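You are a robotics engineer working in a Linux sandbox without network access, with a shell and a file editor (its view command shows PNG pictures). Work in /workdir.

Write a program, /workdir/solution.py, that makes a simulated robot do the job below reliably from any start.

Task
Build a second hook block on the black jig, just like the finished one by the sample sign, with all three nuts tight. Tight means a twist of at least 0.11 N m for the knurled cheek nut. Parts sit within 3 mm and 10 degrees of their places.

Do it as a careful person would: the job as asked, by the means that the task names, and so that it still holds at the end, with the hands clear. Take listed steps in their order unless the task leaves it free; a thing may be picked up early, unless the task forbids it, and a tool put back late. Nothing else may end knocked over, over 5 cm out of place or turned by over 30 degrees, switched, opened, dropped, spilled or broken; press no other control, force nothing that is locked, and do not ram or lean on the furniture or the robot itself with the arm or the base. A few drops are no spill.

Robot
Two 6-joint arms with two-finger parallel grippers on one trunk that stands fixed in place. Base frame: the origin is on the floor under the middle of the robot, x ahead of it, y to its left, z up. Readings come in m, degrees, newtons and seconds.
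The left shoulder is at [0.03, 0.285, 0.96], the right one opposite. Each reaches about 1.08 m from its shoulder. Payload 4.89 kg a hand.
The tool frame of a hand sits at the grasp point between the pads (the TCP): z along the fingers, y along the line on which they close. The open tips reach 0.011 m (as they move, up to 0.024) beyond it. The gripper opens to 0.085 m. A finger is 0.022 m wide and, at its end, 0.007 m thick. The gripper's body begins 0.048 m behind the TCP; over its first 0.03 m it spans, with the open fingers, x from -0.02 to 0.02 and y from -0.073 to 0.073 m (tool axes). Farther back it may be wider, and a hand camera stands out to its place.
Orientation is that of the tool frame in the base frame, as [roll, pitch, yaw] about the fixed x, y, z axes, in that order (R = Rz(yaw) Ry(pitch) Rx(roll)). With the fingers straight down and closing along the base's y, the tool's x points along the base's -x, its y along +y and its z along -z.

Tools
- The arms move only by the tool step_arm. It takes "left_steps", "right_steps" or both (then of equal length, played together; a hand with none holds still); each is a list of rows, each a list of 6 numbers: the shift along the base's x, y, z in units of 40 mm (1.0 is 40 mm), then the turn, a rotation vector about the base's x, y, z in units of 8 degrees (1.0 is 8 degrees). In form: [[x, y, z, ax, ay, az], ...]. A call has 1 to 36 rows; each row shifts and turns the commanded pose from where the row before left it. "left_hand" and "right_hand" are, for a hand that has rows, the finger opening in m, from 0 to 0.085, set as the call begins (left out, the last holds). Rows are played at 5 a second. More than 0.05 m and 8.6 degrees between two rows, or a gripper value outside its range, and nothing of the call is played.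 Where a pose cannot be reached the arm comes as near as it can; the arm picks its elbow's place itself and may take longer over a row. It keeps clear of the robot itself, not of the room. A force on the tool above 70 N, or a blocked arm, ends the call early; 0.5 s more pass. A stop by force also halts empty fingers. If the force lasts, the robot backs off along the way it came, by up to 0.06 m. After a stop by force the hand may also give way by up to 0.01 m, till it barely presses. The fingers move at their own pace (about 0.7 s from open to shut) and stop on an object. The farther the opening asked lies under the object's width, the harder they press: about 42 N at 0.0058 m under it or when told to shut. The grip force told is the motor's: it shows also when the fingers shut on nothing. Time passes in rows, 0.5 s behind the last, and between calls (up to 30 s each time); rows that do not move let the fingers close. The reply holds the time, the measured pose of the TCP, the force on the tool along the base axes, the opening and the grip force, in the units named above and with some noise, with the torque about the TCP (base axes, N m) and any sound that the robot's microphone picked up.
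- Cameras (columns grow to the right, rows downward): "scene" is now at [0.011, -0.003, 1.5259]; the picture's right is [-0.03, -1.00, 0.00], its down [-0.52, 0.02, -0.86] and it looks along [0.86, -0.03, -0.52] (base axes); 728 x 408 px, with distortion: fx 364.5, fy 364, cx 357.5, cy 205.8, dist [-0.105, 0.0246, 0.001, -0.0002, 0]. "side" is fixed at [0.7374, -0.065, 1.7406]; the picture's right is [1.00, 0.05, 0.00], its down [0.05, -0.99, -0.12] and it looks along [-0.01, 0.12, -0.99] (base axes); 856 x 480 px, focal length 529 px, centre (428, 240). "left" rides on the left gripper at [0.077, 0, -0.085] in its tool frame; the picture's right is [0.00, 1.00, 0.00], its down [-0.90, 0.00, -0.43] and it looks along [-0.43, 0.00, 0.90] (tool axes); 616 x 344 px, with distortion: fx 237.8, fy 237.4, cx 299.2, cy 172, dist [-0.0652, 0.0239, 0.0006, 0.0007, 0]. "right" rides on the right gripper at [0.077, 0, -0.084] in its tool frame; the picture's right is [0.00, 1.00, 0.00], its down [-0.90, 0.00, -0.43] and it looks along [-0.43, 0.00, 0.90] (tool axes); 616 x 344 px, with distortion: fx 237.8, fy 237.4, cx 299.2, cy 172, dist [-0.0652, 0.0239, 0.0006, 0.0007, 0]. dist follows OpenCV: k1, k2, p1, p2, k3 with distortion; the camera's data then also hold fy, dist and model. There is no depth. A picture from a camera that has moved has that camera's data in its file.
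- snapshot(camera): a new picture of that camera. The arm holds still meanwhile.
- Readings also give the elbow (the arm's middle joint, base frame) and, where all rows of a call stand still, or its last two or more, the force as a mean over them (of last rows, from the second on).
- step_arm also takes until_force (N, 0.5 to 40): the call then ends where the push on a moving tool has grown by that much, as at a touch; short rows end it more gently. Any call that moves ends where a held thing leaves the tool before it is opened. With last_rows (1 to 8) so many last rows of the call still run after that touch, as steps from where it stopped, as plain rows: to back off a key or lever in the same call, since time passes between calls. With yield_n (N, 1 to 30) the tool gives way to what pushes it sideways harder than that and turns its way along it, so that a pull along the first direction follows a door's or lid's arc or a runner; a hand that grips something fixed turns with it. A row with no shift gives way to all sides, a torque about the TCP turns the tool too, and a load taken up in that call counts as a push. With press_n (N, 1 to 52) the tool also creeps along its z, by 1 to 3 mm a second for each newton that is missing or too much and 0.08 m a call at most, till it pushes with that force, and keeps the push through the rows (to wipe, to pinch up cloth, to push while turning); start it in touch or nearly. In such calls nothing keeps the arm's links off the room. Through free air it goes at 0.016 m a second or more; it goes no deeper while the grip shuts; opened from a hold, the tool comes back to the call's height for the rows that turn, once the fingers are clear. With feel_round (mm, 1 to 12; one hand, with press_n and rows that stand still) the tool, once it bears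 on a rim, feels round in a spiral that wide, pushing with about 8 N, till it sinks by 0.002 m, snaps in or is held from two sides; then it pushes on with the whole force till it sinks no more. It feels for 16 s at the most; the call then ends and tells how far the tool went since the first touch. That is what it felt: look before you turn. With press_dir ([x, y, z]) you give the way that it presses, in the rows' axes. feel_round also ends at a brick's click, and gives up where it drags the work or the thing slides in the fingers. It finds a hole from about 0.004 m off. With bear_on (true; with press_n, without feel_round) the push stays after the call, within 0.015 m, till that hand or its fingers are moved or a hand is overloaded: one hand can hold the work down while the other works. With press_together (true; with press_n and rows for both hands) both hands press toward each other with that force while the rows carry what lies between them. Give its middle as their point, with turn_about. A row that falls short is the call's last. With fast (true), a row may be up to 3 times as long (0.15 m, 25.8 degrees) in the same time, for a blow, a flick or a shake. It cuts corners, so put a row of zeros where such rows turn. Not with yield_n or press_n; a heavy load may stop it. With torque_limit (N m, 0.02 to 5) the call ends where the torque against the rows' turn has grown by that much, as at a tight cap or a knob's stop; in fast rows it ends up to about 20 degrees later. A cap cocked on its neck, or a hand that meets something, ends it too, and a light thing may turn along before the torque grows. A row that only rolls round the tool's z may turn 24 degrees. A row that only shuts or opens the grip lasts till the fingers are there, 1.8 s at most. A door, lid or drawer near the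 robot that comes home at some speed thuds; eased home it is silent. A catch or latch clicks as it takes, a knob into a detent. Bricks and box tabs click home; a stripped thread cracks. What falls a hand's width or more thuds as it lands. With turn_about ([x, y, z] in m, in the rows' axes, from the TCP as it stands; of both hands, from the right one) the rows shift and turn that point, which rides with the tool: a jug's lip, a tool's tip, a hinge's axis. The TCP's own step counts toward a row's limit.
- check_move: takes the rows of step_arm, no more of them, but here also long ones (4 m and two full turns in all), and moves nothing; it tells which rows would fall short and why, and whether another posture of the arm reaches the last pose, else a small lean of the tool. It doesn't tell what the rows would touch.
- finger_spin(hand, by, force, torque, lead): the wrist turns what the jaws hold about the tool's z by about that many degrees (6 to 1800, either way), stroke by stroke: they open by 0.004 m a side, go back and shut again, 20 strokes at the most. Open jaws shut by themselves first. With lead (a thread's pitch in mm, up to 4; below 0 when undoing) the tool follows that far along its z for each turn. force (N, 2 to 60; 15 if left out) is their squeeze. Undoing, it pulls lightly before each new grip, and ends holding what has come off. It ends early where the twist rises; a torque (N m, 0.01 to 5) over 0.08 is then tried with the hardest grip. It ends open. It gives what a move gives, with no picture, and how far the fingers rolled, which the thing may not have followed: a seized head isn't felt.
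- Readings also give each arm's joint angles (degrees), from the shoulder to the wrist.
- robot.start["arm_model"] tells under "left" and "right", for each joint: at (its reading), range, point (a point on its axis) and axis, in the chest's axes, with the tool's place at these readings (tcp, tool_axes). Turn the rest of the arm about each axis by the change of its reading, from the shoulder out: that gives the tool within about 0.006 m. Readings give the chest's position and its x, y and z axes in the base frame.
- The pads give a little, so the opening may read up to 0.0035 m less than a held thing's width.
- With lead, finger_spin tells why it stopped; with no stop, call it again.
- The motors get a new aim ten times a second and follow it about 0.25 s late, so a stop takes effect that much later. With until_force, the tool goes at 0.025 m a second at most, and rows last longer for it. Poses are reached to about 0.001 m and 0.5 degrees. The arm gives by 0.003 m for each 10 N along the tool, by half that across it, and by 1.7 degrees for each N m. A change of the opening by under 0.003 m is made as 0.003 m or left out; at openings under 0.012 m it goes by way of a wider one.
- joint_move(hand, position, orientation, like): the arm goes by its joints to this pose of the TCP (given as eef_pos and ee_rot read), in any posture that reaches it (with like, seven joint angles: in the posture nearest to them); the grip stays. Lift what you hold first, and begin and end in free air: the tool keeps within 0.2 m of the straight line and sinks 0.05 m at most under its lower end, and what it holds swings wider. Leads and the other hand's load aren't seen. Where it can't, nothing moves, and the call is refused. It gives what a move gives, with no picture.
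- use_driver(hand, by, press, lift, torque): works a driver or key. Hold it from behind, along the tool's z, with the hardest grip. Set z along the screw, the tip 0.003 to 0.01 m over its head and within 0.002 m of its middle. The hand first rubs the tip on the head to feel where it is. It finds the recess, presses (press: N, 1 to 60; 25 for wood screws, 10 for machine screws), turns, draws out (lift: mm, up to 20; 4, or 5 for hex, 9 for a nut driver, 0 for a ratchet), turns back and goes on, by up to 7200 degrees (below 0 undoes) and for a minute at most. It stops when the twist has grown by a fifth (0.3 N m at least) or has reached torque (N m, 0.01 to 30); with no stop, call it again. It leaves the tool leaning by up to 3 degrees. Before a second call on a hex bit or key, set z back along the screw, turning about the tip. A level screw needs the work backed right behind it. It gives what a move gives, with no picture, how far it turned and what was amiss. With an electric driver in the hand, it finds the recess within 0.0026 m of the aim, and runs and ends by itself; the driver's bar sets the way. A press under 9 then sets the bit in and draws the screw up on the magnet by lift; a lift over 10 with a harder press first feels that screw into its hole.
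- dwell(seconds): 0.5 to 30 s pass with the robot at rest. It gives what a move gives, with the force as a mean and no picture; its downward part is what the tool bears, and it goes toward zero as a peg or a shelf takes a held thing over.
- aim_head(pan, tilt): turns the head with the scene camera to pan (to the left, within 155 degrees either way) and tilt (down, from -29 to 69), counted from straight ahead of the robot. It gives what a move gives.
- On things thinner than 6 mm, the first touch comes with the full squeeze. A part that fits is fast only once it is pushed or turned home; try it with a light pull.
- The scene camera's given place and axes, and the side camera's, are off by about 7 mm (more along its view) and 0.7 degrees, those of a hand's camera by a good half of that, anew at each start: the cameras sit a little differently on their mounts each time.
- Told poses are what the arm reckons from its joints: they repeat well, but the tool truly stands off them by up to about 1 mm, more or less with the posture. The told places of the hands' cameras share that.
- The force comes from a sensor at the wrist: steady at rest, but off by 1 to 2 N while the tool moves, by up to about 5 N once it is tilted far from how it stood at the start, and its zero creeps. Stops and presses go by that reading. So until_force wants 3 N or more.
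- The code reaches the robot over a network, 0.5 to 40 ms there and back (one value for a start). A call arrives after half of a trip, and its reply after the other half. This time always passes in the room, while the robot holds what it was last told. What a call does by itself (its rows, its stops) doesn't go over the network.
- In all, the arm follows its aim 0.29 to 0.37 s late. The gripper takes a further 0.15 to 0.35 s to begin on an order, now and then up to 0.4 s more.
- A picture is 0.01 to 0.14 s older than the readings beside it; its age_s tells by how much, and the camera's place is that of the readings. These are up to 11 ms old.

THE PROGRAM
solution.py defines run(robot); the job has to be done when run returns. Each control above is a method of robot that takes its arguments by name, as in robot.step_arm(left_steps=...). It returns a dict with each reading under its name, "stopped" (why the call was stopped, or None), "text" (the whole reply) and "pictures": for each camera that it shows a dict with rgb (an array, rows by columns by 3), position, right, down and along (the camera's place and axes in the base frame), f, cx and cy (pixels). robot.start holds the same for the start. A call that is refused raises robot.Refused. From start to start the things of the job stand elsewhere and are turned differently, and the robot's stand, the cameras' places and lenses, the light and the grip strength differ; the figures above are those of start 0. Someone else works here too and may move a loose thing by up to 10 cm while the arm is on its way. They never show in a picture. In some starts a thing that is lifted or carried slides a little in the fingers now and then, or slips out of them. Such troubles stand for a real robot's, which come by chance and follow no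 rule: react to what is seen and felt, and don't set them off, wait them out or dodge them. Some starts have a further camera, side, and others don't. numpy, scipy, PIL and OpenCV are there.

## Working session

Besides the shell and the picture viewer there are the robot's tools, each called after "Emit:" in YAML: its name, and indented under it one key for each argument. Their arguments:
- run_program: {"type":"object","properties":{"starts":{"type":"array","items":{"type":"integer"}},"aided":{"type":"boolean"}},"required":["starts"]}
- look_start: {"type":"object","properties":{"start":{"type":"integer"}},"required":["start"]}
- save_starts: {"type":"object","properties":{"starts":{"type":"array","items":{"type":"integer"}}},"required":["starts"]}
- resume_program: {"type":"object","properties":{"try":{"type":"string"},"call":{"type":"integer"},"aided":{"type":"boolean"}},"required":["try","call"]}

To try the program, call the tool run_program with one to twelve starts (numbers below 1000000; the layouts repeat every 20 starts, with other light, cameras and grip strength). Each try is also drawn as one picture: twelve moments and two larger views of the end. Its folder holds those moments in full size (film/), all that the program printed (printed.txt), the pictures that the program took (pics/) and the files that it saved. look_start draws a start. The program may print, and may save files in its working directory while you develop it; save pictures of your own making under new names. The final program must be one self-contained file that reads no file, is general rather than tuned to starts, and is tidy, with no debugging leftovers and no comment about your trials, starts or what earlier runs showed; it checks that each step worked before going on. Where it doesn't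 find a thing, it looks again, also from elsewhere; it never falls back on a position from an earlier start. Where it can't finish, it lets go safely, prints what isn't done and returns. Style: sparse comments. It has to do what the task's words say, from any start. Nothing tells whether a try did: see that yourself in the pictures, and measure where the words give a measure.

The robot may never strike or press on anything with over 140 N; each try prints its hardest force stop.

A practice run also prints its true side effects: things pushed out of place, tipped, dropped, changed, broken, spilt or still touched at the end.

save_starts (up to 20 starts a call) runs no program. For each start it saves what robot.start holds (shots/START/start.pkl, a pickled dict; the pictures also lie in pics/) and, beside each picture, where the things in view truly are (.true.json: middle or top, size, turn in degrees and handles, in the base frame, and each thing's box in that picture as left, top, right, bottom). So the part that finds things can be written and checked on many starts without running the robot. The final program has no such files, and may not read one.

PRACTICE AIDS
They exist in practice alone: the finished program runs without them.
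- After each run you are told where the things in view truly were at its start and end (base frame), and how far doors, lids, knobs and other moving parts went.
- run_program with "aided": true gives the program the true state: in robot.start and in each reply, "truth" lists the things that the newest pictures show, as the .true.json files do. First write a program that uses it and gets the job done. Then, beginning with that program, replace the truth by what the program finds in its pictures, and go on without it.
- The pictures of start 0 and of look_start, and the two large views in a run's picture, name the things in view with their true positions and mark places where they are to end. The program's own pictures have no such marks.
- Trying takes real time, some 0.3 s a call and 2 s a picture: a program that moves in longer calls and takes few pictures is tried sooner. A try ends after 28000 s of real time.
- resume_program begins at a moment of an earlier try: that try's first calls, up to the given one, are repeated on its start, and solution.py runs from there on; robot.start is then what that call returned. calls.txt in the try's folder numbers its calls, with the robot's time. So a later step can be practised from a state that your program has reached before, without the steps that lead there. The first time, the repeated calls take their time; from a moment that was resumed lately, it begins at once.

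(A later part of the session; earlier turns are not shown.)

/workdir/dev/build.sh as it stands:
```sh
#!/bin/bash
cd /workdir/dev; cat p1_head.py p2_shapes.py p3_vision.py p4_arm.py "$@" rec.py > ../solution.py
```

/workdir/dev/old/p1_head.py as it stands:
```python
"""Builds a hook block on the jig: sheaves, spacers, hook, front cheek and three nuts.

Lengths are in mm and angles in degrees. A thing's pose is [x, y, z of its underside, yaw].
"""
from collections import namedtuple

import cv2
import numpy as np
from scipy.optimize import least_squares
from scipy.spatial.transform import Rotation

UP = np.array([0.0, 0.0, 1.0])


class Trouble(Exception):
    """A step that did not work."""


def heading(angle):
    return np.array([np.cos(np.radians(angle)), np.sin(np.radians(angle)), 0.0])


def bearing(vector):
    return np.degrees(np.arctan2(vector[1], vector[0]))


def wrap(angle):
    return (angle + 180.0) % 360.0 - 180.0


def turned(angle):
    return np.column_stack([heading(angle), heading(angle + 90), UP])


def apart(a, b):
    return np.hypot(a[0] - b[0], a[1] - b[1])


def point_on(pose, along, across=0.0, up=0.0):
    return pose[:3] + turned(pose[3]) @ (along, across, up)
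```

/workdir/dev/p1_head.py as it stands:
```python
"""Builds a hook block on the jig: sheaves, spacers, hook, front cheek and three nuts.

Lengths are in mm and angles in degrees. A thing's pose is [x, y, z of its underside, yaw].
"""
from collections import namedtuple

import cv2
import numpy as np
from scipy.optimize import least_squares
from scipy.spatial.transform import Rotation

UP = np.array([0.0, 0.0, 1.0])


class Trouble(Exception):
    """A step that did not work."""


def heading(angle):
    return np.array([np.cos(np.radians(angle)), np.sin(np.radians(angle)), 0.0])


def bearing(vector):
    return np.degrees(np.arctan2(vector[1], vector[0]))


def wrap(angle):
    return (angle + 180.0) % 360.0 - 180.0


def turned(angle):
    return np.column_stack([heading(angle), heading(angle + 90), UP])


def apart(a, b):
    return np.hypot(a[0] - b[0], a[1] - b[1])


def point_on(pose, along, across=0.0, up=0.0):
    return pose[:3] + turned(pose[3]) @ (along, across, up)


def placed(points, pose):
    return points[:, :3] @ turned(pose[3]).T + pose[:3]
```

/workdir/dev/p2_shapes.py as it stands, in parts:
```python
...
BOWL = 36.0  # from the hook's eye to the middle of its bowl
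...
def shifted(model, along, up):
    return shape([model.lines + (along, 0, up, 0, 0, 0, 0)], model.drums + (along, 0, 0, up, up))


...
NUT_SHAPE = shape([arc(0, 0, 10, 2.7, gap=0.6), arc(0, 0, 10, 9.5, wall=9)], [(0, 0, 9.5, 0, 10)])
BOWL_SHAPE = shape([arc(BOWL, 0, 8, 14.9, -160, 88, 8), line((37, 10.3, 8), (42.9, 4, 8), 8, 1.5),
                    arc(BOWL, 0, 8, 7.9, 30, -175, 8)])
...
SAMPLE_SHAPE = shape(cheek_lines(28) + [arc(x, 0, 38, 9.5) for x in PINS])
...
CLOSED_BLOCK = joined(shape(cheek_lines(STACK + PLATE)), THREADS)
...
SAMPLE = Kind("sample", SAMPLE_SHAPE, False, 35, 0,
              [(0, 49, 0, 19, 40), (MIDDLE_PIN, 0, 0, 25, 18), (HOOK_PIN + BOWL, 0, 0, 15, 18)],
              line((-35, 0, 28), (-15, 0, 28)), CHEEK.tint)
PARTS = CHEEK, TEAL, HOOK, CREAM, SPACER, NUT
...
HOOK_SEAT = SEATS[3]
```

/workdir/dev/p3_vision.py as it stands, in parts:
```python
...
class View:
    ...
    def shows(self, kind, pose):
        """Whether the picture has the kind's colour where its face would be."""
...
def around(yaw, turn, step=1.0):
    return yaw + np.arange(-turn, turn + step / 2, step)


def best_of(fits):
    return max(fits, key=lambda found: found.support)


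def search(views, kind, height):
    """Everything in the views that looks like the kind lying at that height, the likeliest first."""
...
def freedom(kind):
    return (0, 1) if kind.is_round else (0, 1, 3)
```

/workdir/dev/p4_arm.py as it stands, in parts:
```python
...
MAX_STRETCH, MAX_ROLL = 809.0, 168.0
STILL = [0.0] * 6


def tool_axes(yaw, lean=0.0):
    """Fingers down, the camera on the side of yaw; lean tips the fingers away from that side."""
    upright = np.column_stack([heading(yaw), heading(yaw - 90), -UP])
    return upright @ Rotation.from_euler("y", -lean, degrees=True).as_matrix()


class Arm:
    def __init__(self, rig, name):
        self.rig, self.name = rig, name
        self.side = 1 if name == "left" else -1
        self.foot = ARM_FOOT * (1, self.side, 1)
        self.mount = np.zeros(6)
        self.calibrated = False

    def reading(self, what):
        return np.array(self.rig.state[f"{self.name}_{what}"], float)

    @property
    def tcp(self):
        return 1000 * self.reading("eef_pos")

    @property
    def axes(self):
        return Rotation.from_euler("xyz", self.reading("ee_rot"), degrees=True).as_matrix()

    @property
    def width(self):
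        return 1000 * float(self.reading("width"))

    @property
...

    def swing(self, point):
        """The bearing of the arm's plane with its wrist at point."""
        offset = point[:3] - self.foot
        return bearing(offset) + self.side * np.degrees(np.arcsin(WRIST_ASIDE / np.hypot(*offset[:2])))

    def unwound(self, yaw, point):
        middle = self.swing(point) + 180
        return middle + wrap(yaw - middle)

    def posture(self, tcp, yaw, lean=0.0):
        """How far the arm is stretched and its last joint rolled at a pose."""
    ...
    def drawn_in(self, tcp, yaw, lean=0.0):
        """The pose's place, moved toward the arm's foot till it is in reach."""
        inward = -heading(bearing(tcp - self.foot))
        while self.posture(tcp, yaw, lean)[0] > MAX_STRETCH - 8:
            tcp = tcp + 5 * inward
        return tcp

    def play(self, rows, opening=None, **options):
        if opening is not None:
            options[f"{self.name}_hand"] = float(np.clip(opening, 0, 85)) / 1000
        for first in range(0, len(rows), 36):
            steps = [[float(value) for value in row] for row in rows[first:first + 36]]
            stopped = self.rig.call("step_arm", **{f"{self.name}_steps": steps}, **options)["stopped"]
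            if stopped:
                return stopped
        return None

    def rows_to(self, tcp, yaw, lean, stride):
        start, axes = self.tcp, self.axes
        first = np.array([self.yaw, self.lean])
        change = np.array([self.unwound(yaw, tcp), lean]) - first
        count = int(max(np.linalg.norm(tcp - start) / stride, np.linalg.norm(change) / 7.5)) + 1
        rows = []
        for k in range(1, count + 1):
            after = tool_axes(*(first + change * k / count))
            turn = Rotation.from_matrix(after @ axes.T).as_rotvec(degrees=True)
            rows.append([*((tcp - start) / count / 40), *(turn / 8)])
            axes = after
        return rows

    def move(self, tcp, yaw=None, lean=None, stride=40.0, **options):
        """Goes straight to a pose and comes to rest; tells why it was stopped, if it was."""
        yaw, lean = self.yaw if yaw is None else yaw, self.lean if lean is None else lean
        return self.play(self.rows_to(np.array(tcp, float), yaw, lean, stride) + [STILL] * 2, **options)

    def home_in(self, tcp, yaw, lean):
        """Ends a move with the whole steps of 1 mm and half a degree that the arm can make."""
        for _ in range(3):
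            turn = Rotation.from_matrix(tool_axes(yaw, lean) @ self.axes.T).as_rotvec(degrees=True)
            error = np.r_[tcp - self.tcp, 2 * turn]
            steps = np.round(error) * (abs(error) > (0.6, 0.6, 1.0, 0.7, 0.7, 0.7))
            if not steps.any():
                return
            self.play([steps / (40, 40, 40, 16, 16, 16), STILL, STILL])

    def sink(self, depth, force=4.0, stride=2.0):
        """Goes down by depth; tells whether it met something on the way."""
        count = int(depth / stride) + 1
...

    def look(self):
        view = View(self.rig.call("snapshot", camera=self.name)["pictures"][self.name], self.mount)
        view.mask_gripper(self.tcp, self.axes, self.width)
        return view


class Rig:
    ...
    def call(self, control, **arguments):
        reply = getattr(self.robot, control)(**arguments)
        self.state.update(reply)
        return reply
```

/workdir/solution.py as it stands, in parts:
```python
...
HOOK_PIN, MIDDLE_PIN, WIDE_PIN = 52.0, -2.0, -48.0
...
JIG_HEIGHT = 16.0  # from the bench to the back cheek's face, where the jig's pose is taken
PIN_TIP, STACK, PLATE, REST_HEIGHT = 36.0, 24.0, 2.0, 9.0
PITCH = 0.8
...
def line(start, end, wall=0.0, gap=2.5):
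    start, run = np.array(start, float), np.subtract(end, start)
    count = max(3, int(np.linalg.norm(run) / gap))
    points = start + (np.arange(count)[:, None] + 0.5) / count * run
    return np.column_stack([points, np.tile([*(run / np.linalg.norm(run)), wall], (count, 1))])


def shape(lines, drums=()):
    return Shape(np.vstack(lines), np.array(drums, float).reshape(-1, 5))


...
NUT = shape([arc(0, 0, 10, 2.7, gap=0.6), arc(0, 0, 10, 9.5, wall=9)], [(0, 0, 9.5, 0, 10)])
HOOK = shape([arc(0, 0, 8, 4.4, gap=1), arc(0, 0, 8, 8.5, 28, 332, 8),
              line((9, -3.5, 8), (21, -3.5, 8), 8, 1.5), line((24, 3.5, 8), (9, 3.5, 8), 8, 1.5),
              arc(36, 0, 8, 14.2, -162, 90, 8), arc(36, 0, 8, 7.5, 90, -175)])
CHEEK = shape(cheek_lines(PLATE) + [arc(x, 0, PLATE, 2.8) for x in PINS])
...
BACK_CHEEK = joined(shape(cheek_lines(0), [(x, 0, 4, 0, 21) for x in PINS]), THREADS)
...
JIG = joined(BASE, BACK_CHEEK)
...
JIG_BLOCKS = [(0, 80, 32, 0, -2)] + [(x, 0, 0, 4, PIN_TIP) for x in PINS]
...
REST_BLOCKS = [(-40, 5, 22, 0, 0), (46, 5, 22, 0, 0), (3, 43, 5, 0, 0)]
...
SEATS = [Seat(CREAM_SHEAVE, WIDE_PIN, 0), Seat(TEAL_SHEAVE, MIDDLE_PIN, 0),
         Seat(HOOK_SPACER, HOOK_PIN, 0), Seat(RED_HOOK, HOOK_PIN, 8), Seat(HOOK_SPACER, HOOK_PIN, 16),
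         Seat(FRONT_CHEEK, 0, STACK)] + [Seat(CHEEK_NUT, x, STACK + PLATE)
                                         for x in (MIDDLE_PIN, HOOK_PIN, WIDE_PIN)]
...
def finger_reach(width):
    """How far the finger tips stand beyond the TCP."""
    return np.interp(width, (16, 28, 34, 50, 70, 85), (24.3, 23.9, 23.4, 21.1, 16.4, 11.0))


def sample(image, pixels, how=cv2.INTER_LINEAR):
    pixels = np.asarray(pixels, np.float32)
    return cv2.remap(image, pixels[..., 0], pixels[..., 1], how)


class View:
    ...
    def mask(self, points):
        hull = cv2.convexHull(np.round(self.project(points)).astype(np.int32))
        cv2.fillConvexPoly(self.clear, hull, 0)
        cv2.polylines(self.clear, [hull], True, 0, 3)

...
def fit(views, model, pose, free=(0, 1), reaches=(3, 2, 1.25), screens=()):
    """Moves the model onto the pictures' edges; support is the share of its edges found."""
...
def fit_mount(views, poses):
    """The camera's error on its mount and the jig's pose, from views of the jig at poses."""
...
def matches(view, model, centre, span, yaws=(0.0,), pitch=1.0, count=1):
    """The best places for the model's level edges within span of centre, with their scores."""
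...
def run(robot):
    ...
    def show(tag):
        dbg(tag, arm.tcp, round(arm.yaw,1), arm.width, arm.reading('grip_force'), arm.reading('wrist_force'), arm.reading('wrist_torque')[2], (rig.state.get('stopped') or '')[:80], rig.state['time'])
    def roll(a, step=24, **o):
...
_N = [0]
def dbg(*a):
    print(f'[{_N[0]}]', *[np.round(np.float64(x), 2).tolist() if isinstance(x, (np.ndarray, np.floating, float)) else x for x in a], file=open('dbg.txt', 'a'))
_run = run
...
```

```bash
cd /workdir/dev; python3 - <<'E'
s=open('p4_arm.py').read()
s=s.replace('''        self.calibrated = False
''','''        self.bench = None  # the bench's height as this arm's camera sees it
''')
s=s.replace('''    def swing(self, point):''','''    @property
    def lowest(self):
        return self.tcp[2] - finger_drop(self.width, self.lean)

    def swing(self, point):''')
s=s.replace('''class Arm:''','''def finger_drop(width, lean):
    """How far the lowest corner of the finger tips is under the TCP."""
    return finger_reach(width) * np.cos(np.radians(lean)) + 11 * abs(np.sin(np.radians(lean)))


def row(shift, before, after):
    turn = Rotation.from_matrix(after @ before.T).as_rotvec(degrees=True)
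    return np.r_[shift / 40, turn / 8]


class Arm:''')
a=s.index('    def play(self'); b=s.index('    def look(self')
s=s[:a]+'''    def play(self, rows, opening=None, **options):
        """Plays rows; tells whether a touch or twist that the options ask for ended them."""
        if opening is not None:
            options[f"{self.name}_hand"] = float(np.clip(opening, 0, 85)) / 1000
        for first in range(0, len(rows), 36):
            steps = [[float(value) for value in step] for step in rows[first:first + 36]]
            stopped = self.rig.call("step_arm", **{f"{self.name}_steps": steps}, **options)["stopped"]
            if stopped and ("left the tool" in stopped or not {"until_force", "torque_limit"} & set(options)):
                raise Trouble(stopped)
            if stopped:
                return True
        return False

    def move(self, tcp, yaw=None, lean=None, stride=40.0, **options):
        """Goes straight to a pose and comes to rest there."""
        first, way = np.array([self.yaw, self.lean]), tcp - self.tcp
        change = np.array([self.unwound(self.yaw if yaw is None else yaw, tcp),
                           self.lean if lean is None else lean]) - first
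        count = int(max(np.linalg.norm(way) / stride, np.linalg.norm(change) / 7.5)) + 1
        axes = [self.axes] + [tool_axes(*(first + change * (k + 1) / count)) for k in range(count)]
        rows = [row(way / count, before, after) for before, after in zip(axes, axes[1:])]
        if self.play(rows + [STILL] * 2, **options):
            raise Trouble("something is in the hand's way")
        if np.linalg.norm(tcp - self.tcp) > 6:
            raise Trouble("the arm fell short")

    def home_in(self, tcp, yaw, lean):
        """Ends a move with the whole steps of 1 mm and half a degree that the arm can make."""
        for _ in range(3):
            error = row(tcp - self.tcp, self.axes, tool_axes(yaw, lean)) * FINE
            steps = np.round(error) * (abs(error) > (0.6, 0.6, 1.0, 0.7, 0.7, 0.7))
            if not steps.any():
                return
            self.play([steps / FINE, STILL, STILL])

    def sink(self, depth, force=4.0, stride=2.0):
        """Goes down by depth; tells whether it met something on the way."""
        count = int(depth / stride) + 1
        return self.play([[0, 0, -depth / count / 40, 0, 0, 0]] * count, until_force=force)

    def orbit(self, tcp, yaw, lean, centre, **options):
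        """Turns about the upright through centre to a pose; tells whether a twist ended that."""
        angle = self.unwound(yaw, tcp) - self.yaw
        count = int(abs(angle) / (23 if lean == 0 else 8)) + 1
        rows, place, axes = [], self.tcp, self.axes
        for left in np.arange(count - 1, -1, -1) / count:
            back = turned(-angle * left)
            after = centre + back @ (tcp - centre) + left * (self.tcp[2] - tcp[2]) * UP
            rows.append(row(after - place, axes, back @ tool_axes(yaw, lean)))
            place, axes = after, back @ tool_axes(yaw, lean)
        return self.play(rows + [STILL] * 2, **options)

    def jaws(self, opening):
        self.play([STILL] * 2, opening)

    def holds(self, kind):
        return abs(self.width - kind.width) < 2.5 and self.reading("grip_force") > 5

    def twist(self):
        """The torque about the upright with the arm at rest."""
        self.play([STILL] * 5)
        return self.reading("wrist_torque")[2]

'''+s[b:]
s=s.replace('''STILL = [0.0] * 6
''','''STILL = np.zeros(6)
FINE = np.array([40, 40, 40, 16, 16, 16])
''')
open('p4_arm.py','w').write(s)
E
cat > p5_plan.py <<'E'
# ---------------------------------------------------------------- planning

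Grasp = namedtuple("Grasp", "arm yaw lean")
Plan = namedtuple("Plan", "cost grasp goal")
Stroke = namedtuple("Stroke", "arm lean first last")
FINGER_PLAY = 7.0  # a side, while the fingers go down round a part
LEANS = (0, 8, -8, 16, -16, 24, -24, 32, -32, 40, -40)


def placed_blocks(blocks, pose):
    return [[*point_on(pose, along)[:2], pose[3], length, width, radius, pose[2] + top]
            for along, length, width, radius, top in blocks]


def gaps(points, blocks):
    """The distance from each point to the nearest of the placed blocks."""
    x, y, yaw, length, width, radius, top = np.array(blocks).T
    local = (points[:, :1] - x + 1j * (points[:, 1:2] - y)) * np.exp(-1j * np.radians(yaw))
    aside = np.hypot(np.maximum(abs(local.real) - length, 0), np.maximum(abs(local.imag) - width, 0))
    return np.maximum(aside - radius, points[:, 2:3] - top).min(1)


def room_at(pose, blocks):
    return gaps(np.array([[pose[0], pose[1], 0.0]]), blocks)[0]


def hand_points(tcp, yaw, lean, opening):
    """Points on the outside of the fingers, the gripper's body and the camera."""
    half, tip = opening / 2, finger_reach(opening)
    finger = [(half, 0), (half + 7.5, 0), (half + 10, 15), (half + 14, 30), (half + 24, 38),
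              (min(half + 38, 70), 52), (73, tip + 48), (35, tip + 48), (0, tip + 48)]
    points = [(x * (1 + back / 90), s * y, tip - back)
              for y, back in finger for s in (-1, 1) for x in (-11, -4, 4, 11)]
    points += [(x, y, z) for x, z in ((-42, -80), (55, -70), (80, -68), (105, -78))
               for y in (-28, -14, 0, 14, 28)]
    return tcp + np.array(points) @ tool_axes(yaw, lean).T


def gripping(kind, pose, yaw, lean):
    """Where the TCP is when the fingers have the part between their tips."""
    tips = point_on(pose, -3 if kind is CHEEK else 0, up=kind.grip)
    return tips + finger_drop(kind.width, lean) * UP + 0.4 * (lean - np.clip(lean, -20, 20)) * heading(yaw)


def pose_cost(arm, kind, pose, yaw, lean, blocks, safe_height):
    """How awkward it is to hold a part at pose and to lift it from there; inf if it can't be done."""
    tcp = gripping(kind, pose, yaw, lean)
    stretch, roll = arm.posture(tcp + (safe_height - pose[2]) * UP, yaw, lean)
    if stretch > MAX_STRETCH or roll > MAX_ROLL:
        return np.inf
    room = gaps(hand_points(tcp, yaw, lean, kind.width + 2 * FINGER_PLAY), blocks).min()
    if room < 0.5:
        return np.inf
    crossing = max(0, -arm.side * pose[1] - 100)
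    return roll / 40 + max(0, stretch - 770) / 6 + 2 * max(0, 7 - room) + crossing / 20


def hand_yaws(kind, pose):
    if kind.is_round:
        return np.arange(0.0, 360.0, 15.0)
    offsets = (0, -20, 20) if kind is HOOK else (0,)
    return [pose[3] + flip + offset for flip in (0, 180) for offset in offsets]


def best_transfer(arms, thing, goals, any_turn, blocks, safe_height):
    """The least awkward way to take the thing to one of the goals, or None."""
    kind, pose, best = thing.kind, thing.pose, Plan(np.inf, None, None)
    for lean in LEANS:
        for arm in arms if abs(lean) < best.cost else ():
            picks = sorted((pose_cost(arm, kind, pose, yaw, lean, blocks, safe_height) + thing.penalty(yaw), yaw)
                           for yaw in hand_yaws(kind, pose))
            for (cost, yaw), goal in product(picks[:8], goals):
                for turn in np.arange(-180.0, 180.0, 15.0) if any_turn else [goal[3] - pose[3]]:
                    end = np.r_[goal[:3], pose[3] + turn]
                    total = cost + abs(lean) + abs(arm.unwound(yaw + turn, end) - arm.unwound(yaw, pose)) / 50
                    if total < best.cost:
                        total += pose_cost(arm, kind, end, yaw + turn, lean, blocks, safe_height)
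                    if total < best.cost:
                        best = Plan(total, Grasp(arm, yaw, lean), end)
    return best if best.grasp else None


def best_stroke(arms, pose, blocks, safe_height):
    """The arm, lean and range of yaw with which a nut at pose is turned best, or None."""
    strokes = []
    for arm, lean in product(arms, range(0, 41, 5)):
        yaws = around(arm.swing(pose) + 180, 160, 4)
        costs = np.array([pose_cost(arm, NUT, pose, yaw, lean, blocks, safe_height) for yaw in yaws])
        for run in np.split(np.arange(len(yaws)), np.flatnonzero(np.isinf(costs))):
            run = run[np.isfinite(costs[run])]
            if len(run) > 12:
                strokes.append((lean + 600 / len(run) + costs[run].mean() / 4,
                                Stroke(arm, lean, yaws[run[-1]], yaws[run[0]])))
    return min(strokes, key=lambda stroke: stroke[0])[1] if strokes else None


E
cat > p6_job.py <<'E'
# ---------------------------------------------------------------- the job

ATTEMPTS = 6
OVERVIEWS = ((700, 0), (560, 0), (820, -200), (820, 200), (600, -300), (600, 300))
SNUG, ENOUGH, TIGHT = 0.09, 0.12, 0.155  # N m


class Thing:
    def __init__(self, kind, pose):
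        self.kind, self.pose = kind, np.array(pose, float)
        self.blocked = []

    def penalty(self, yaw):
        """Hand yaws near one at which the fingers met something are avoided."""
        return sum(30 * np.cos(np.radians(yaw - other)) ** 2 for other in self.blocked)


class Hold:
    """A part in the fingers, and the place it was taken from."""

    def __init__(self, arm, kind, pose, lean):
        self.arm, self.kind, self.origin, self.lean = arm, kind, pose.copy(), lean
        self.offset = (pose[:3] - arm.tcp) @ arm.axes
        self.twist = pose[3] - arm.yaw
        self.seen = self.offset

    def pose(self):
        return np.r_[self.arm.tcp + self.arm.axes @ self.offset, self.arm.yaw + self.twist]

    def hand_at(self, pose, up=0.0):
        """TCP, yaw and lean that bring the part to up over pose."""
        yaw = pose[3] - self.twist
        return pose[:3] + up * UP - tool_axes(yaw, self.lean) @ self.offset, yaw, self.lean


class Job:
    def __init__(self, robot):
        self.rig = Rig(robot)
        self.jig = self.sample = self.rest = self.active = self.hold = None
        self.loose, self.done, self.tight, self.known, self.blocked = [], [], [], [], []
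        self.surveys, self.stale = 0, True

    # ------------------------------------------------------------ what is where

    @property
    def bench(self):
        return self.jig[2] - JIG_HEIGHT

    @property
    def safe_height(self):
        return self.jig[2] + PIN_TIP + 10

    def seat_pose(self, seat):
        return np.r_[point_on(self.jig, seat.along, up=seat.height), self.jig[3]]

    def things(self, kind):
        return [thing for thing in self.loose if thing.kind is kind]

    def wanted(self, kind):
        return sum(seat.kind is kind for seat in SEATS[len(self.done):])

    def blocks(self, without=None):
        blocks = placed_blocks(JIG_BLOCKS, self.jig)
        for known, pose in ((SAMPLE.blocks, self.sample), (REST_BLOCKS, self.rest)):
            if pose is not None:
                blocks += placed_blocks(known, pose)
        for seat in self.done:
            blocks += placed_blocks(seat.kind.blocks, self.seat_pose(seat))
        for thing in self.loose:
            if thing is not without:
                blocks += placed_blocks(thing.kind.blocks, thing.pose)
        return blocks

    def outline(self):
        """The jig's edges as seen from above, with the parts that are on it."""
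        lines = JIG.lines
        for seat in self.done:
            cover = placed_blocks(seat.kind.blocks, np.array([seat.along, 0, seat.height, 0]))
            lines = np.vstack([lines[gaps(lines, cover) >= 0],
                               shifted(seat.kind.shape, seat.along, seat.height).lines])
        return shape([lines])

    def screens(self, over=0.0):
        """Drums for the parts on the jig that stand higher than over and hide what is behind them."""
        drums = [(seat.along + along + x, 0, radius + 0.5, seat.height + (7 if radius > 12 and top > 8 else 0),
                  seat.height + top) for seat in self.done for along, length, _, radius, top in seat.kind.blocks
                 for x in np.linspace(-length, length, int(length / 4) + 1)]
        return np.array([drum for drum in drums if drum[4] > over]).reshape(-1, 5)

    # ------------------------------------------------------------ getting about

    def rise(self, arm):
        if self.jig is not None and arm.lowest < self.safe_height - 6:
            arm.move(arm.tcp + (self.safe_height - arm.lowest) * UP, stride=20)

    def park(self, arm):
        self.rise(arm)
        arm.move(np.array([430.0, 380 * arm.side, 1020]), 180, 0)

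    def travel(self, arm, tcp, yaw, lean, opening=None):
        if self.active is not arm:
            self.park(self.rig.left if arm is self.rig.right else self.rig.right)
            self.active = arm
        self.rise(arm)
        arm.move(arm.drawn_in(tcp, yaw, lean), yaw, lean, opening=opening)

    def nearest_arm(self, point):
        return min(self.rig.arms, key=lambda arm: apart(arm.foot, point))

    def look_down(self, arm, point, height, yaw, lean=0, opening=None, back=70.0):
        """A picture from over point, with the TCP at that height and the fingers out of the way."""
        slant = np.radians(lean)
        back = (back - (height - point[2]) * np.sin(slant)) / np.cos(slant)
        self.travel(arm, np.r_[point[:2], height] - back * heading(yaw), yaw, lean, opening)
        return arm.look()

    def look_from(self, point, turn, opening=85):
        arm = self.nearest_arm(point)
        self.jig[2] = arm.bench + JIG_HEIGHT
        return self.look_down(arm, point, self.jig[2] + 75, arm.swing(point) + 180 + turn, 0, opening, 50)

    # ------------------------------------------------------------ finding

    def find_jig(self):
        model = self.outline()
        heights = np.arange(725.0, 826, 25) if self.sample is None else [self.jig[2]]
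        for spot in OVERVIEWS:
            arm = self.nearest_arm(spot)
            self.travel(arm, np.r_[spot, 1020.0], 180, 0, opening=85)
            view = arm.look()
            if self.sample is not None:
                view.mask(placed(SAMPLE_SHAPE.lines, self.sample))
            rough = best_of(matches(view, model, view.ahead(z), 330, np.arange(0, 360, 4.0), 2.5)[0]
                            for z in heights)
            match = matches(view, model, rough.pose, 8, around(rough.pose[3], 4), 1.2)[0]
            dbg('find_jig', rough.pose, rough.support, match.pose, match.support)
            if match.support > 0.48:
                self.jig = match.pose
                return
        raise Trouble("the jig was not found")

    def calibrate(self, arm):
        """Looks at the bare jig from several sides to learn how the hand's camera really sits."""
        views, poses = [], []
        for turn, lean, ahead in ((0, 15, 10), (-70, 0, 20), (0, 0, 60), (70, 0, 20), (0, 0, 0)):
            yaw = arm.swing(self.jig) + 180 + turn
            self.travel(arm, self.jig[:3] - ahead * heading(yaw) + 80 * UP, yaw, lean, opening=85)
            arm.mount = np.zeros(6)
            view = arm.look()
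            rough = best_of(matches(view, JIG, self.jig + (0, 0, dz, 0), 25, around(self.jig[3], 3), 1.0)[0]
                            for dz in (-10, -5, 0, 5, 10))
            found = fit([view], JIG, rough.pose, (0, 1, 2, 3), (4, 3, 2, 1.25))
            dbg('cal', rough.pose, rough.support, found.pose, found.support)
            if found.support > 0.5:
                views.append(view)
                poses.append(found.pose)
        if len(views) < 4 or np.ptp(poses, axis=0)[:2].max() > 20:
            raise Trouble("the jig is not where it was seen")
        arm.mount, self.jig = fit_mount(views, poses)
        arm.bench = self.bench
        dbg('mount', arm.name, arm.mount, self.jig)

    def prepare(self):
        self.find_jig()
        for arm in self.rig.arms:
            if arm.bench is None:
                self.calibrate(arm)

    def see_jig(self, view):
        """Takes the jig's exact place from a close view; tells whether it was there."""
        closed = any(seat.kind is CHEEK for seat in self.done)
        screens = self.screens(STACK + PLATE if closed else 0)
        rough = matches(view, self.outline(), self.jig, 12, around(self.jig[3], 4), 0.8)[0]
        found = fit([view], CLOSED_BLOCK if closed else JIG, rough.pose, (0, 1, 3), screens=screens)
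        if not closed:
            found = fit([view], BACK_CHEEK, found.pose, (0, 1, 3), (2, 1.25), screens)
        dbg('jig', rough.support, found.pose, found.support)
        if found.support > 0.42:
            self.jig = found.pose
        return found.support > 0.42

    def check_jig(self):
        for turn in (0, 50, -50, 0, 90):
            if self.see_jig(self.look_from(self.jig, turn)):
                return
            if turn:
                self.find_jig()
        raise Trouble("the jig can't be made out")

    def survey(self):
        """Looks over the bench round the jig, from other spots each time, and lists the loose parts."""
        shift, turn, height = ((0, 0, 115), (45, 25, 130), (-45, -25, 130))[self.surveys % 3]
        self.surveys += 1
        spots = [point_on(self.jig, along + shift, across + shift / 2)
                 for along, across in ((280, -120), (280, 0), (95, 0), (95, -120),
                                       (-95, -120), (-95, 0), (-280, 0), (-280, -120))]
        views, yaw = [], self.jig[3] - 90 + turn
        for spot in sorted(spots, key=lambda spot: self.nearest_arm(spot) is not self.active):
            views.append(self.look_down(self.nearest_arm(spot), spot, self.jig[2] + height, yaw, 0, 85, 27))
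        self.loose, self.stale = [], False
        samples = search(views, SAMPLE, self.bench)
        if samples and samples[0].support > 0.55:
            self.sample = samples[0].pose
        if self.sample is None:
            self.stale = True
            raise Trouble("the sample was not found")
        for kind in filter(self.wanted, PARTS):
            heights = (REST_HEIGHT, 0) if kind is CHEEK else (0,)
            found = [each for up in heights for each in search(views, kind, self.bench + up)]
            for pose, support in sorted(found, key=lambda each: -each.support):
                if support < (0.66 if kind.is_round else 0.55) or len(self.things(kind)) == self.wanted(kind):
                    break
                if room_at(pose, self.blocks()) > 3 or kind is CHEEK and apart(pose, self.jig) > 40:
                    dbg('seen', kind.name, pose, support)
                    self.note(kind, pose)

    def note(self, kind, pose):
        thing = Thing(kind, pose)
        thing.raised = REST_HEIGHT if pose[2] > self.bench + REST_HEIGHT / 2 else 0
        thing.blocked = [yaw for place, yaw in self.blocked if apart(place, pose) < 10]
        if thing.raised and self.rest is None:
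            self.rest = thing.pose.copy()
        self.loose.append(thing)
        self.known.append(pose[:2].copy())
        return thing

    def is_seated(self, seat, view=None):
        """Whether a part of the seat's kind is seen on it, in that view or from other sides."""
        kind = seat.kind
        for turn in (0, 60, -60):
            pose = self.seat_pose(seat)
            seen = view if view and not turn else self.look_from(pose, turn)
            poses = [pose + (0, 0, up, 0) for up in ((0, 5) if kind is NUT else (0,))]
            if kind is HOOK:
                poses = [pose + (0, 0, 0, yaw) for yaw in around(0, 30, 6)]
            found = best_of(fit([seen], kind.shape, start, freedom(kind)) for start in poses)
            dbg('seated?', seat.name, turn, found.pose - pose, found.support, seen.shows(kind, found.pose))
            if found.support > 0.4 and apart(found.pose, pose) < 3 and seen.shows(kind, found.pose):
                return True
        return False

    # ------------------------------------------------------------ carrying

    def pick(self, thing, grasp):
        arm, yaw, lean = grasp
        kind, free = thing.kind, freedom(thing.kind)
        thing.pose[2] = arm.bench + thing.raised
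        lift = self.safe_height - thing.pose[2]
        middle = point_on(thing.pose, BOWL / 2 if kind is HOOK else 0)
        height = gripping(kind, thing.pose, yaw, lean)[2] + lift
        view = self.look_down(arm, middle, height, yaw, lean, kind.width + 2 * FINGER_PLAY,
                              70 if kind.is_round else 60)
        rough = matches(view, kind.shape, thing.pose, 14, around(thing.pose[3], 0 if kind.is_round else 8, 2), 0.7)[0]
        found = fit([view], kind.shape, rough.pose, free)
        dbg('found', kind.name, rough.support, found.pose, found.support, 'eye', (view.eye - found.pose[:3]) @ arm.axes)
        if found.support < 0.5:
            raise Trouble(f"the {kind.name} is not where it was seen")
        yaw += wrap(found.pose[3] - thing.pose[3])
        pose = thing.pose = found.pose

        tcp = gripping(kind, pose, yaw, lean)
        arm.move(tcp + lift * UP, yaw, lean)
        self.blocked.append((pose, yaw))
        arm.move(tcp + 4 * UP, yaw, lean, stride=5, until_force=5)
        arm.home_in(tcp + 4 * UP, yaw, lean)
        close = fit([arm.look()], kind.shape, pose, free)
        dbg('close', (close.pose - pose)[:3] @ arm.axes, close.support)
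        if close.support < 0.35 or apart(close.pose, pose) > 2.5:
            self.blocked.pop()
            raise Trouble(f"the {kind.name} has been moved")
        if not arm.sink(16, 3, 1) or abs(arm.lowest - arm.bench) > 4:
            raise Trouble("the bench was not felt where it was seen")
        self.blocked.pop()
        dbg('touch', arm.lowest, arm.bench)
        arm.move(np.r_[arm.tcp[:2], tcp[2] + arm.lowest - arm.bench])

        arm.jaws(kind.width - 8)
        self.hold = Hold(arm, kind, pose, lean)
        held = fit([arm.look()], kind.shape, pose, free)
        dbg('gripped', arm.width, arm.reading('grip_force'), 'top', (pose[:3] - arm.tcp) @ arm.axes, 'held', (held.pose[:3] - arm.tcp) @ arm.axes, held.pose[3] - pose[3], held.support)
        if not arm.holds(kind) or held.support < 0.3:
            raise Trouble(f"the {kind.name} is not gripped well")
        # The jaws centre the part across them; along them the view from above is the better one.
        across = arm.axes[:, 1]
        centred = held.pose[:3] if kind is CHEEK else (held.pose[:3] + arm.tcp) / 2
        pose = np.r_[pose[:3] + across * (across @ (centred - pose[:3])), held.pose[3]]
        self.hold = Hold(arm, kind, pose, lean)
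        self.hold.seen = (held.pose[:3] - arm.tcp) @ arm.axes
        self.loose.remove(thing)
        arm.move(*self.hold.hand_at(pose, lift), stride=15)

    def set_down(self, pose):
        hold, arm = self.hold, self.hold.arm
        if apart(hold.pose(), pose) > 3:
            arm.move(arm.tcp + max(0, self.safe_height - hold.pose()[2]) * UP, stride=15)
            arm.move(*hold.hand_at(pose, self.safe_height - pose[2]))
        arm.move(*hold.hand_at(pose, min(20, hold.pose()[2] - pose[2])), stride=15)
        arm.sink(24, 3)
        self.let_go()

    def let_go(self):
        arm, self.hold = self.hold.arm, None
        arm.jaws(arm.width + 9)
        self.rise(arm)

    def stage(self, thing):
        """Brings a part that no arm can take straight to its seat to a free spot between the arms."""
        hull, blocks = cv2.convexHull(np.float32([self.jig[:2], self.sample[:2], *self.known])), self.blocks(thing)
        spots = [np.r_[point_on(self.jig, along, across, -JIG_HEIGHT), 0]
                 for along in range(-250, 251, 20) for across in range(-160, 41, 20)]
        margin = np.hypot(*thing.kind.shape.lines[:, :2].T).max() + 20
        spots = [spot for spot in spots if room_at(spot, blocks) > margin
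                 and cv2.pointPolygonTest(hull, (float(spot[0]), float(spot[1])), True) > 0]
        spots.sort(key=lambda spot: max(apart(spot, arm.foot) for arm in self.rig.arms))
        plan = best_transfer(self.rig.arms, thing, spots[:3], True, blocks, self.safe_height)
        if not plan:
            raise Trouble(f"the {thing.kind.name} is out of reach")
        dbg('stage', plan.cost, plan.grasp.arm.name, plan.grasp[1:], plan.goal)
        self.pick(thing, plan.grasp)
        self.set_down(plan.goal)
        return self.note(thing.kind, plan.goal)

    def check_hold(self, view):
        """Makes sure that the part has not slid in the fingers, and blanks it out of the view."""
        hold, arm, kind = self.hold, self.hold.arm, self.hold.kind
        held = fit([view], kind.shape, hold.pose(), freedom(kind))
        slide = np.linalg.norm((held.pose[:3] - arm.tcp) @ arm.axes - hold.seen)
        turn = held.pose[3] - hold.pose()[3]
        dbg('held', arm.width, (held.pose[:3] - arm.tcp) @ arm.axes - hold.seen, turn, held.support)
        if not arm.holds(kind) or held.support < 0.33 or slide > 2 or abs(turn) > 5:
            raise Trouble(f"the {kind.name} has slid in the fingers")
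        hold.twist += turn
        lines = kind.shape.lines[:, :3] * (1.1, 1.1, 1)
        view.mask(placed(np.vstack([lines, lines * (1, 1, 0)]), held.pose))

    def put(self, seat, yaw):
        """Lowers the held part onto its pin; where it stops short, it tries a little aside."""
        hold, arm, kind = self.hold, self.hold.arm, seat.kind
        self.jig[2] = arm.bench + JIG_HEIGHT
        goal = np.r_[self.seat_pose(seat)[:3], yaw]
        tcp, hand_yaw, lean = hold.hand_at(goal, self.safe_height - goal[2])
        aside = 60 * heading(hand_yaw + 90) * (kind is CHEEK)
        aside *= np.sign(aside @ (arm.foot - tcp))
        middle = np.r_[(goal[:2] + self.jig[:2]) / 2, self.jig[2] + STACK]
        view = self.look_down(arm, middle + aside, tcp[2], hand_yaw, lean, back=55)
        self.check_hold(view)
        if not self.see_jig(view):
            raise Trouble("the jig is not where it was seen")
        goal = np.r_[self.seat_pose(seat)[:3], yaw if kind.is_round else self.jig[3]]
        arm.move(*hold.hand_at(goal, self.safe_height - goal[2]))
        height = PIN_TIP + 0.5 - seat.height
        arm.move(*hold.hand_at(goal, height + 2), stride=4, until_force=5)
        for along, across in ((0, 0), (1, 0), (-1, 0), (0, 1), (0, -1), (2, 0), (-2, 0), (1, 1), (1, -1)):
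            aim = goal + np.r_[1.1 * arm.axes[:2, :2] @ (along, across), 0, 0]
            arm.home_in(*hold.hand_at(aim, height + 2))
            dbg('over', along, across, (hold.pose()[:3] - goal[:3]) @ arm.axes, wrap(hold.pose()[3] - goal[3]))
            arm.sink(height + 4, 4, 1 if height < 15 else 2)
            height = hold.pose()[2] - goal[2]
            dbg('sunk', height, (hold.pose()[:3] - goal[:3]) @ arm.axes, arm.reading('wrist_force'))
            if height < (7.3 if kind is NUT else 2.5):
                break
            arm.move(arm.tcp + 2 * UP)
        else:
            raise Trouble(f"the {seat.name} does not go onto its pin")
        if seat.height == 0:
            arm.move(arm.tcp + 1.5 * UP)
        self.let_go()

    def install(self, seat):
        kind = seat.kind
        if self.stale or not self.things(kind):
            self.survey()
            if len(self.things(kind)) < self.wanted(kind) and self.is_seated(seat):
                return self.done.append(seat)
        if not self.things(kind):
            raise Trouble(f"the {kind.name} was not found")

        def plan_for(thing):
            return best_transfer(self.rig.arms, thing, [self.seat_pose(seat)], kind.is_round,
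                                 self.blocks(thing), self.safe_height), thing

        plan, thing = min(map(plan_for, self.things(kind)), key=lambda pair: pair[0].cost if pair[0] else np.inf)
        if not plan or abs(plan.grasp.lean) > 24 and apart(thing.pose, self.nearest_arm(thing.pose).foot) > 900:
            plan, thing = plan_for(self.stage(thing))
        if not plan:
            raise Trouble(f"the {seat.name}'s place is out of reach")
        dbg('=== plan', seat.name, plan.cost, plan.grasp.arm.name, plan.grasp[1:], plan.goal[3] - thing.pose[3])
        self.pick(thing, plan.grasp)
        self.put(seat, plan.goal[3])
        if not self.is_seated(seat, plan.grasp.arm.look()):
            raise Trouble(f"the {seat.name} is not on its pin")
        self.done.append(seat)

    # ------------------------------------------------------------ finishing

    def hook_error(self):
        """How far the hook is swung away from the block's axis."""
        for turn in (0, 60, -60):
            view = self.look_from(point_on(self.jig, HOOK_PIN), turn)
            if self.see_jig(view):
                pose = self.seat_pose(HOOK_SEAT)
                rough = matches(view, BOWL_SHAPE, pose, 1, around(pose[3], 60, 2))[0]
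                found = fit([view], BOWL_SHAPE, np.r_[pose[:3], rough.pose[3]], (3,))
                dbg('hook', rough.support, found.pose[3] - pose[3], found.support)
                if found.support > 0.35 and view.shows(HOOK, found.pose):
                    return found.pose[3] - pose[3]
        raise Trouble("the hook can't be made out")

    def straighten_hook(self):
        """Closes the fingers loosely on the hook's bowl, which swings it into line."""
        error = self.hook_error()
        if abs(error) < 4:
            return
        bowl = HOOK._replace(width=30, grip=2)
        pose = np.r_[point_on(self.jig, HOOK_PIN + BOWL + 1, up=HOOK_SEAT.height), self.jig[3]]
        blocks = placed_blocks(CHEEK.blocks, self.seat_pose(SEATS[5]))
        cost, arm, yaw, lean = min(((pose_cost(arm, bowl, pose, yaw, lean, blocks, self.safe_height) + abs(lean),
                                     arm, yaw, lean) for arm, yaw, lean
                                    in product(self.rig.arms, hand_yaws(bowl, pose), LEANS)), key=lambda way: way[0])
        if np.isinf(cost):
            raise Trouble("the hook is out of reach")
        tcp = gripping(bowl, pose, yaw, lean)
        opening = bowl.width + 10 + 2 * BOWL * abs(np.sin(np.radians(error)))
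        self.travel(arm, tcp + (self.safe_height - pose[2]) * UP, yaw, lean, opening)
        arm.move(tcp, yaw, lean, stride=5, until_force=5)
        arm.home_in(tcp, yaw, lean)
        arm.jaws(bowl.width + 1)
        arm.jaws(bowl.width + 10)
        if abs(self.hook_error()) > 6:
            raise Trouble("the hook is askew")

    def tighten(self, seat):
        """Runs a nut down its thread in strokes and tightens it by the twist felt at the wrist."""
        stroke = best_stroke(self.rig.arms, self.seat_pose(seat), self.blocks_beside(seat), self.safe_height)
        if not stroke:
            raise Trouble(f"the {seat.name} is out of reach")
        arm, lean, first, last = stroke
        dbg('=== stroke', seat.name, arm.name, lean, first, last)
        self.jig[2] = arm.bench + JIG_HEIGHT
        middle = (first + last) / 2
        if not self.see_jig(self.look_down(arm, self.seat_pose(seat), self.jig[2] + 75, middle, lean, 28, 55)):
            raise Trouble("the jig is not where it was seen")
        centre = self.seat_pose(seat)[:3]

        def hand(yaw, sunk=0.0):
            return gripping(NUT, np.r_[centre, 0], yaw, lean) + (1.2 - sunk) * UP, yaw, lean

        arm.move(*hand(first, -20))
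        arm.move(*hand(first), stride=4, until_force=5)
        turns, best = 0.0, 0.0
        while best < ENOUGH and turns < 9:
            arm.home_in(*hand(first))
            arm.jaws(NUT.width - 8)
            if not arm.holds(NUT):
                raise Trouble(f"the {seat.name} is not between the fingers")
            rest = arm.twist()
            dbg('stroke', turns, arm.width, arm.reading('grip_force'), arm.reading('wrist_force'), arm.reading('wrist_torque'), arm.tcp - centre)
            while arm.yaw > last + 6 and best < ENOUGH:
                if not arm.orbit(*hand(last, PITCH * (first - last) / 360), centre, torque_limit=SNUG):
                    break
                dbg('limit', arm.yaw - first, arm.reading('wrist_force'), arm.reading('wrist_torque'))
                best = self.snug_up(arm, hand, centre, rest, last)
            turns += (first - arm.yaw) / 360
            dbg('end', turns, arm.reading('wrist_force'), arm.reading('wrist_torque'))
            arm.jaws(NUT.width + 8)
            if best < ENOUGH:
                arm.orbit(*hand(first), centre)
        self.rise(arm)
        if best < ENOUGH:
            raise Trouble(f"the {seat.name} does not get tight")
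        found = fit([arm.look()], NUT_SHAPE, self.seat_pose(seat), (0, 1))
        dbg('tight', seat.name, best, turns, found.pose - self.seat_pose(seat), found.support)
        self.tight.append(seat)

    def blocks_beside(self, seat):
        return [block for block in self.blocks() if apart(block, self.seat_pose(seat)) > 1 or block[5] > 12]

    def snug_up(self, arm, hand, centre, rest, last):
        """Turns on in small steps till the nut is tight or the fingers slip; gives the twist reached."""
        felt = [arm.twist() - rest]
        while len(felt) < 14 and arm.yaw > last and felt[-1] < TIGHT and max(felt[-3:]) > SNUG / 2:
            arm.orbit(*hand(arm.yaw - 4, 0.5), centre)
            felt.append(arm.twist() - rest)
        dbg('snug', np.array(felt) * 10)
        return max(felt)

    def recover(self):
        """Frees the hand, putting back what it holds, and looks at the jig anew."""
        self.stale = True
        if self.hold and self.hold.arm.holds(self.hold.kind):
            self.set_down(self.hold.origin)
        self.hold = None
        if self.active:
            if self.active.reading("grip_force") > 5:
                self.active.jaws(self.active.width + 9)
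            self.rise(self.active)
        if all(arm.bench for arm in self.rig.arms):
            self.check_jig()

    def insist(self, step, *arguments):
        for attempt in range(ATTEMPTS):
            try:
                if attempt:
                    self.recover()
                return step(*arguments)
            except Trouble as trouble:
                dbg('!!! TROUBLE', trouble, self.active.tcp, self.active.width)
                print(f'[{_N[0]}]', str(trouble)[:70])  # dbg
                self.active.look()  # dbg
                if attempt == ATTEMPTS - 1:
                    raise

    def build(self):
        self.insist(self.prepare)
        for seat in SEATS:
            self.insist(self.install, seat)
            if seat.kind is CHEEK:
                self.insist(self.straighten_hook)
            if seat.kind is NUT and SPIN:
                self.insist(self.tighten, seat)
        self.insist(self.straighten_hook)

    def withdraw(self):
        try:
            if self.hold and self.hold.arm.holds(self.hold.kind):
                self.set_down(self.hold.origin)
        finally:
            if self.active:
                if self.active.reading("grip_force") > 5:
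                    self.active.jaws(self.active.width + 9)
                self.park(self.active)


def run(robot):
    job, faults = Job(robot), []
    for step in (job.build, job.withdraw):
        try:
            step()
        except (Trouble, robot.Refused) as trouble:
            faults.append(str(trouble))
    left = [f"{seat.name} not fitted" for seat in SEATS[len(job.done):]]
    left += [f"{seat.name} not tight" for seat in job.done if seat.kind is NUT and seat not in job.tight]
    if faults:
        print("Not finished:", "; ".join(faults + left))
    else:
        print("The hook block is built and its three nuts are tight.")
E
sed -i 's/^from collections import namedtuple/from collections import namedtuple\nfrom itertools import product/' p1_head.py
echo 'SPIN = True' > cfg.py
./build.sh p5_plan.py p6_job.py cfg.py; cd ..; python3 -m pyflakes solution.py 2>&1 | head; python3 -c "import solution"; wc -l solution.py
```

```text
python3.13: No module named pyflakes
1222 solution.py
```

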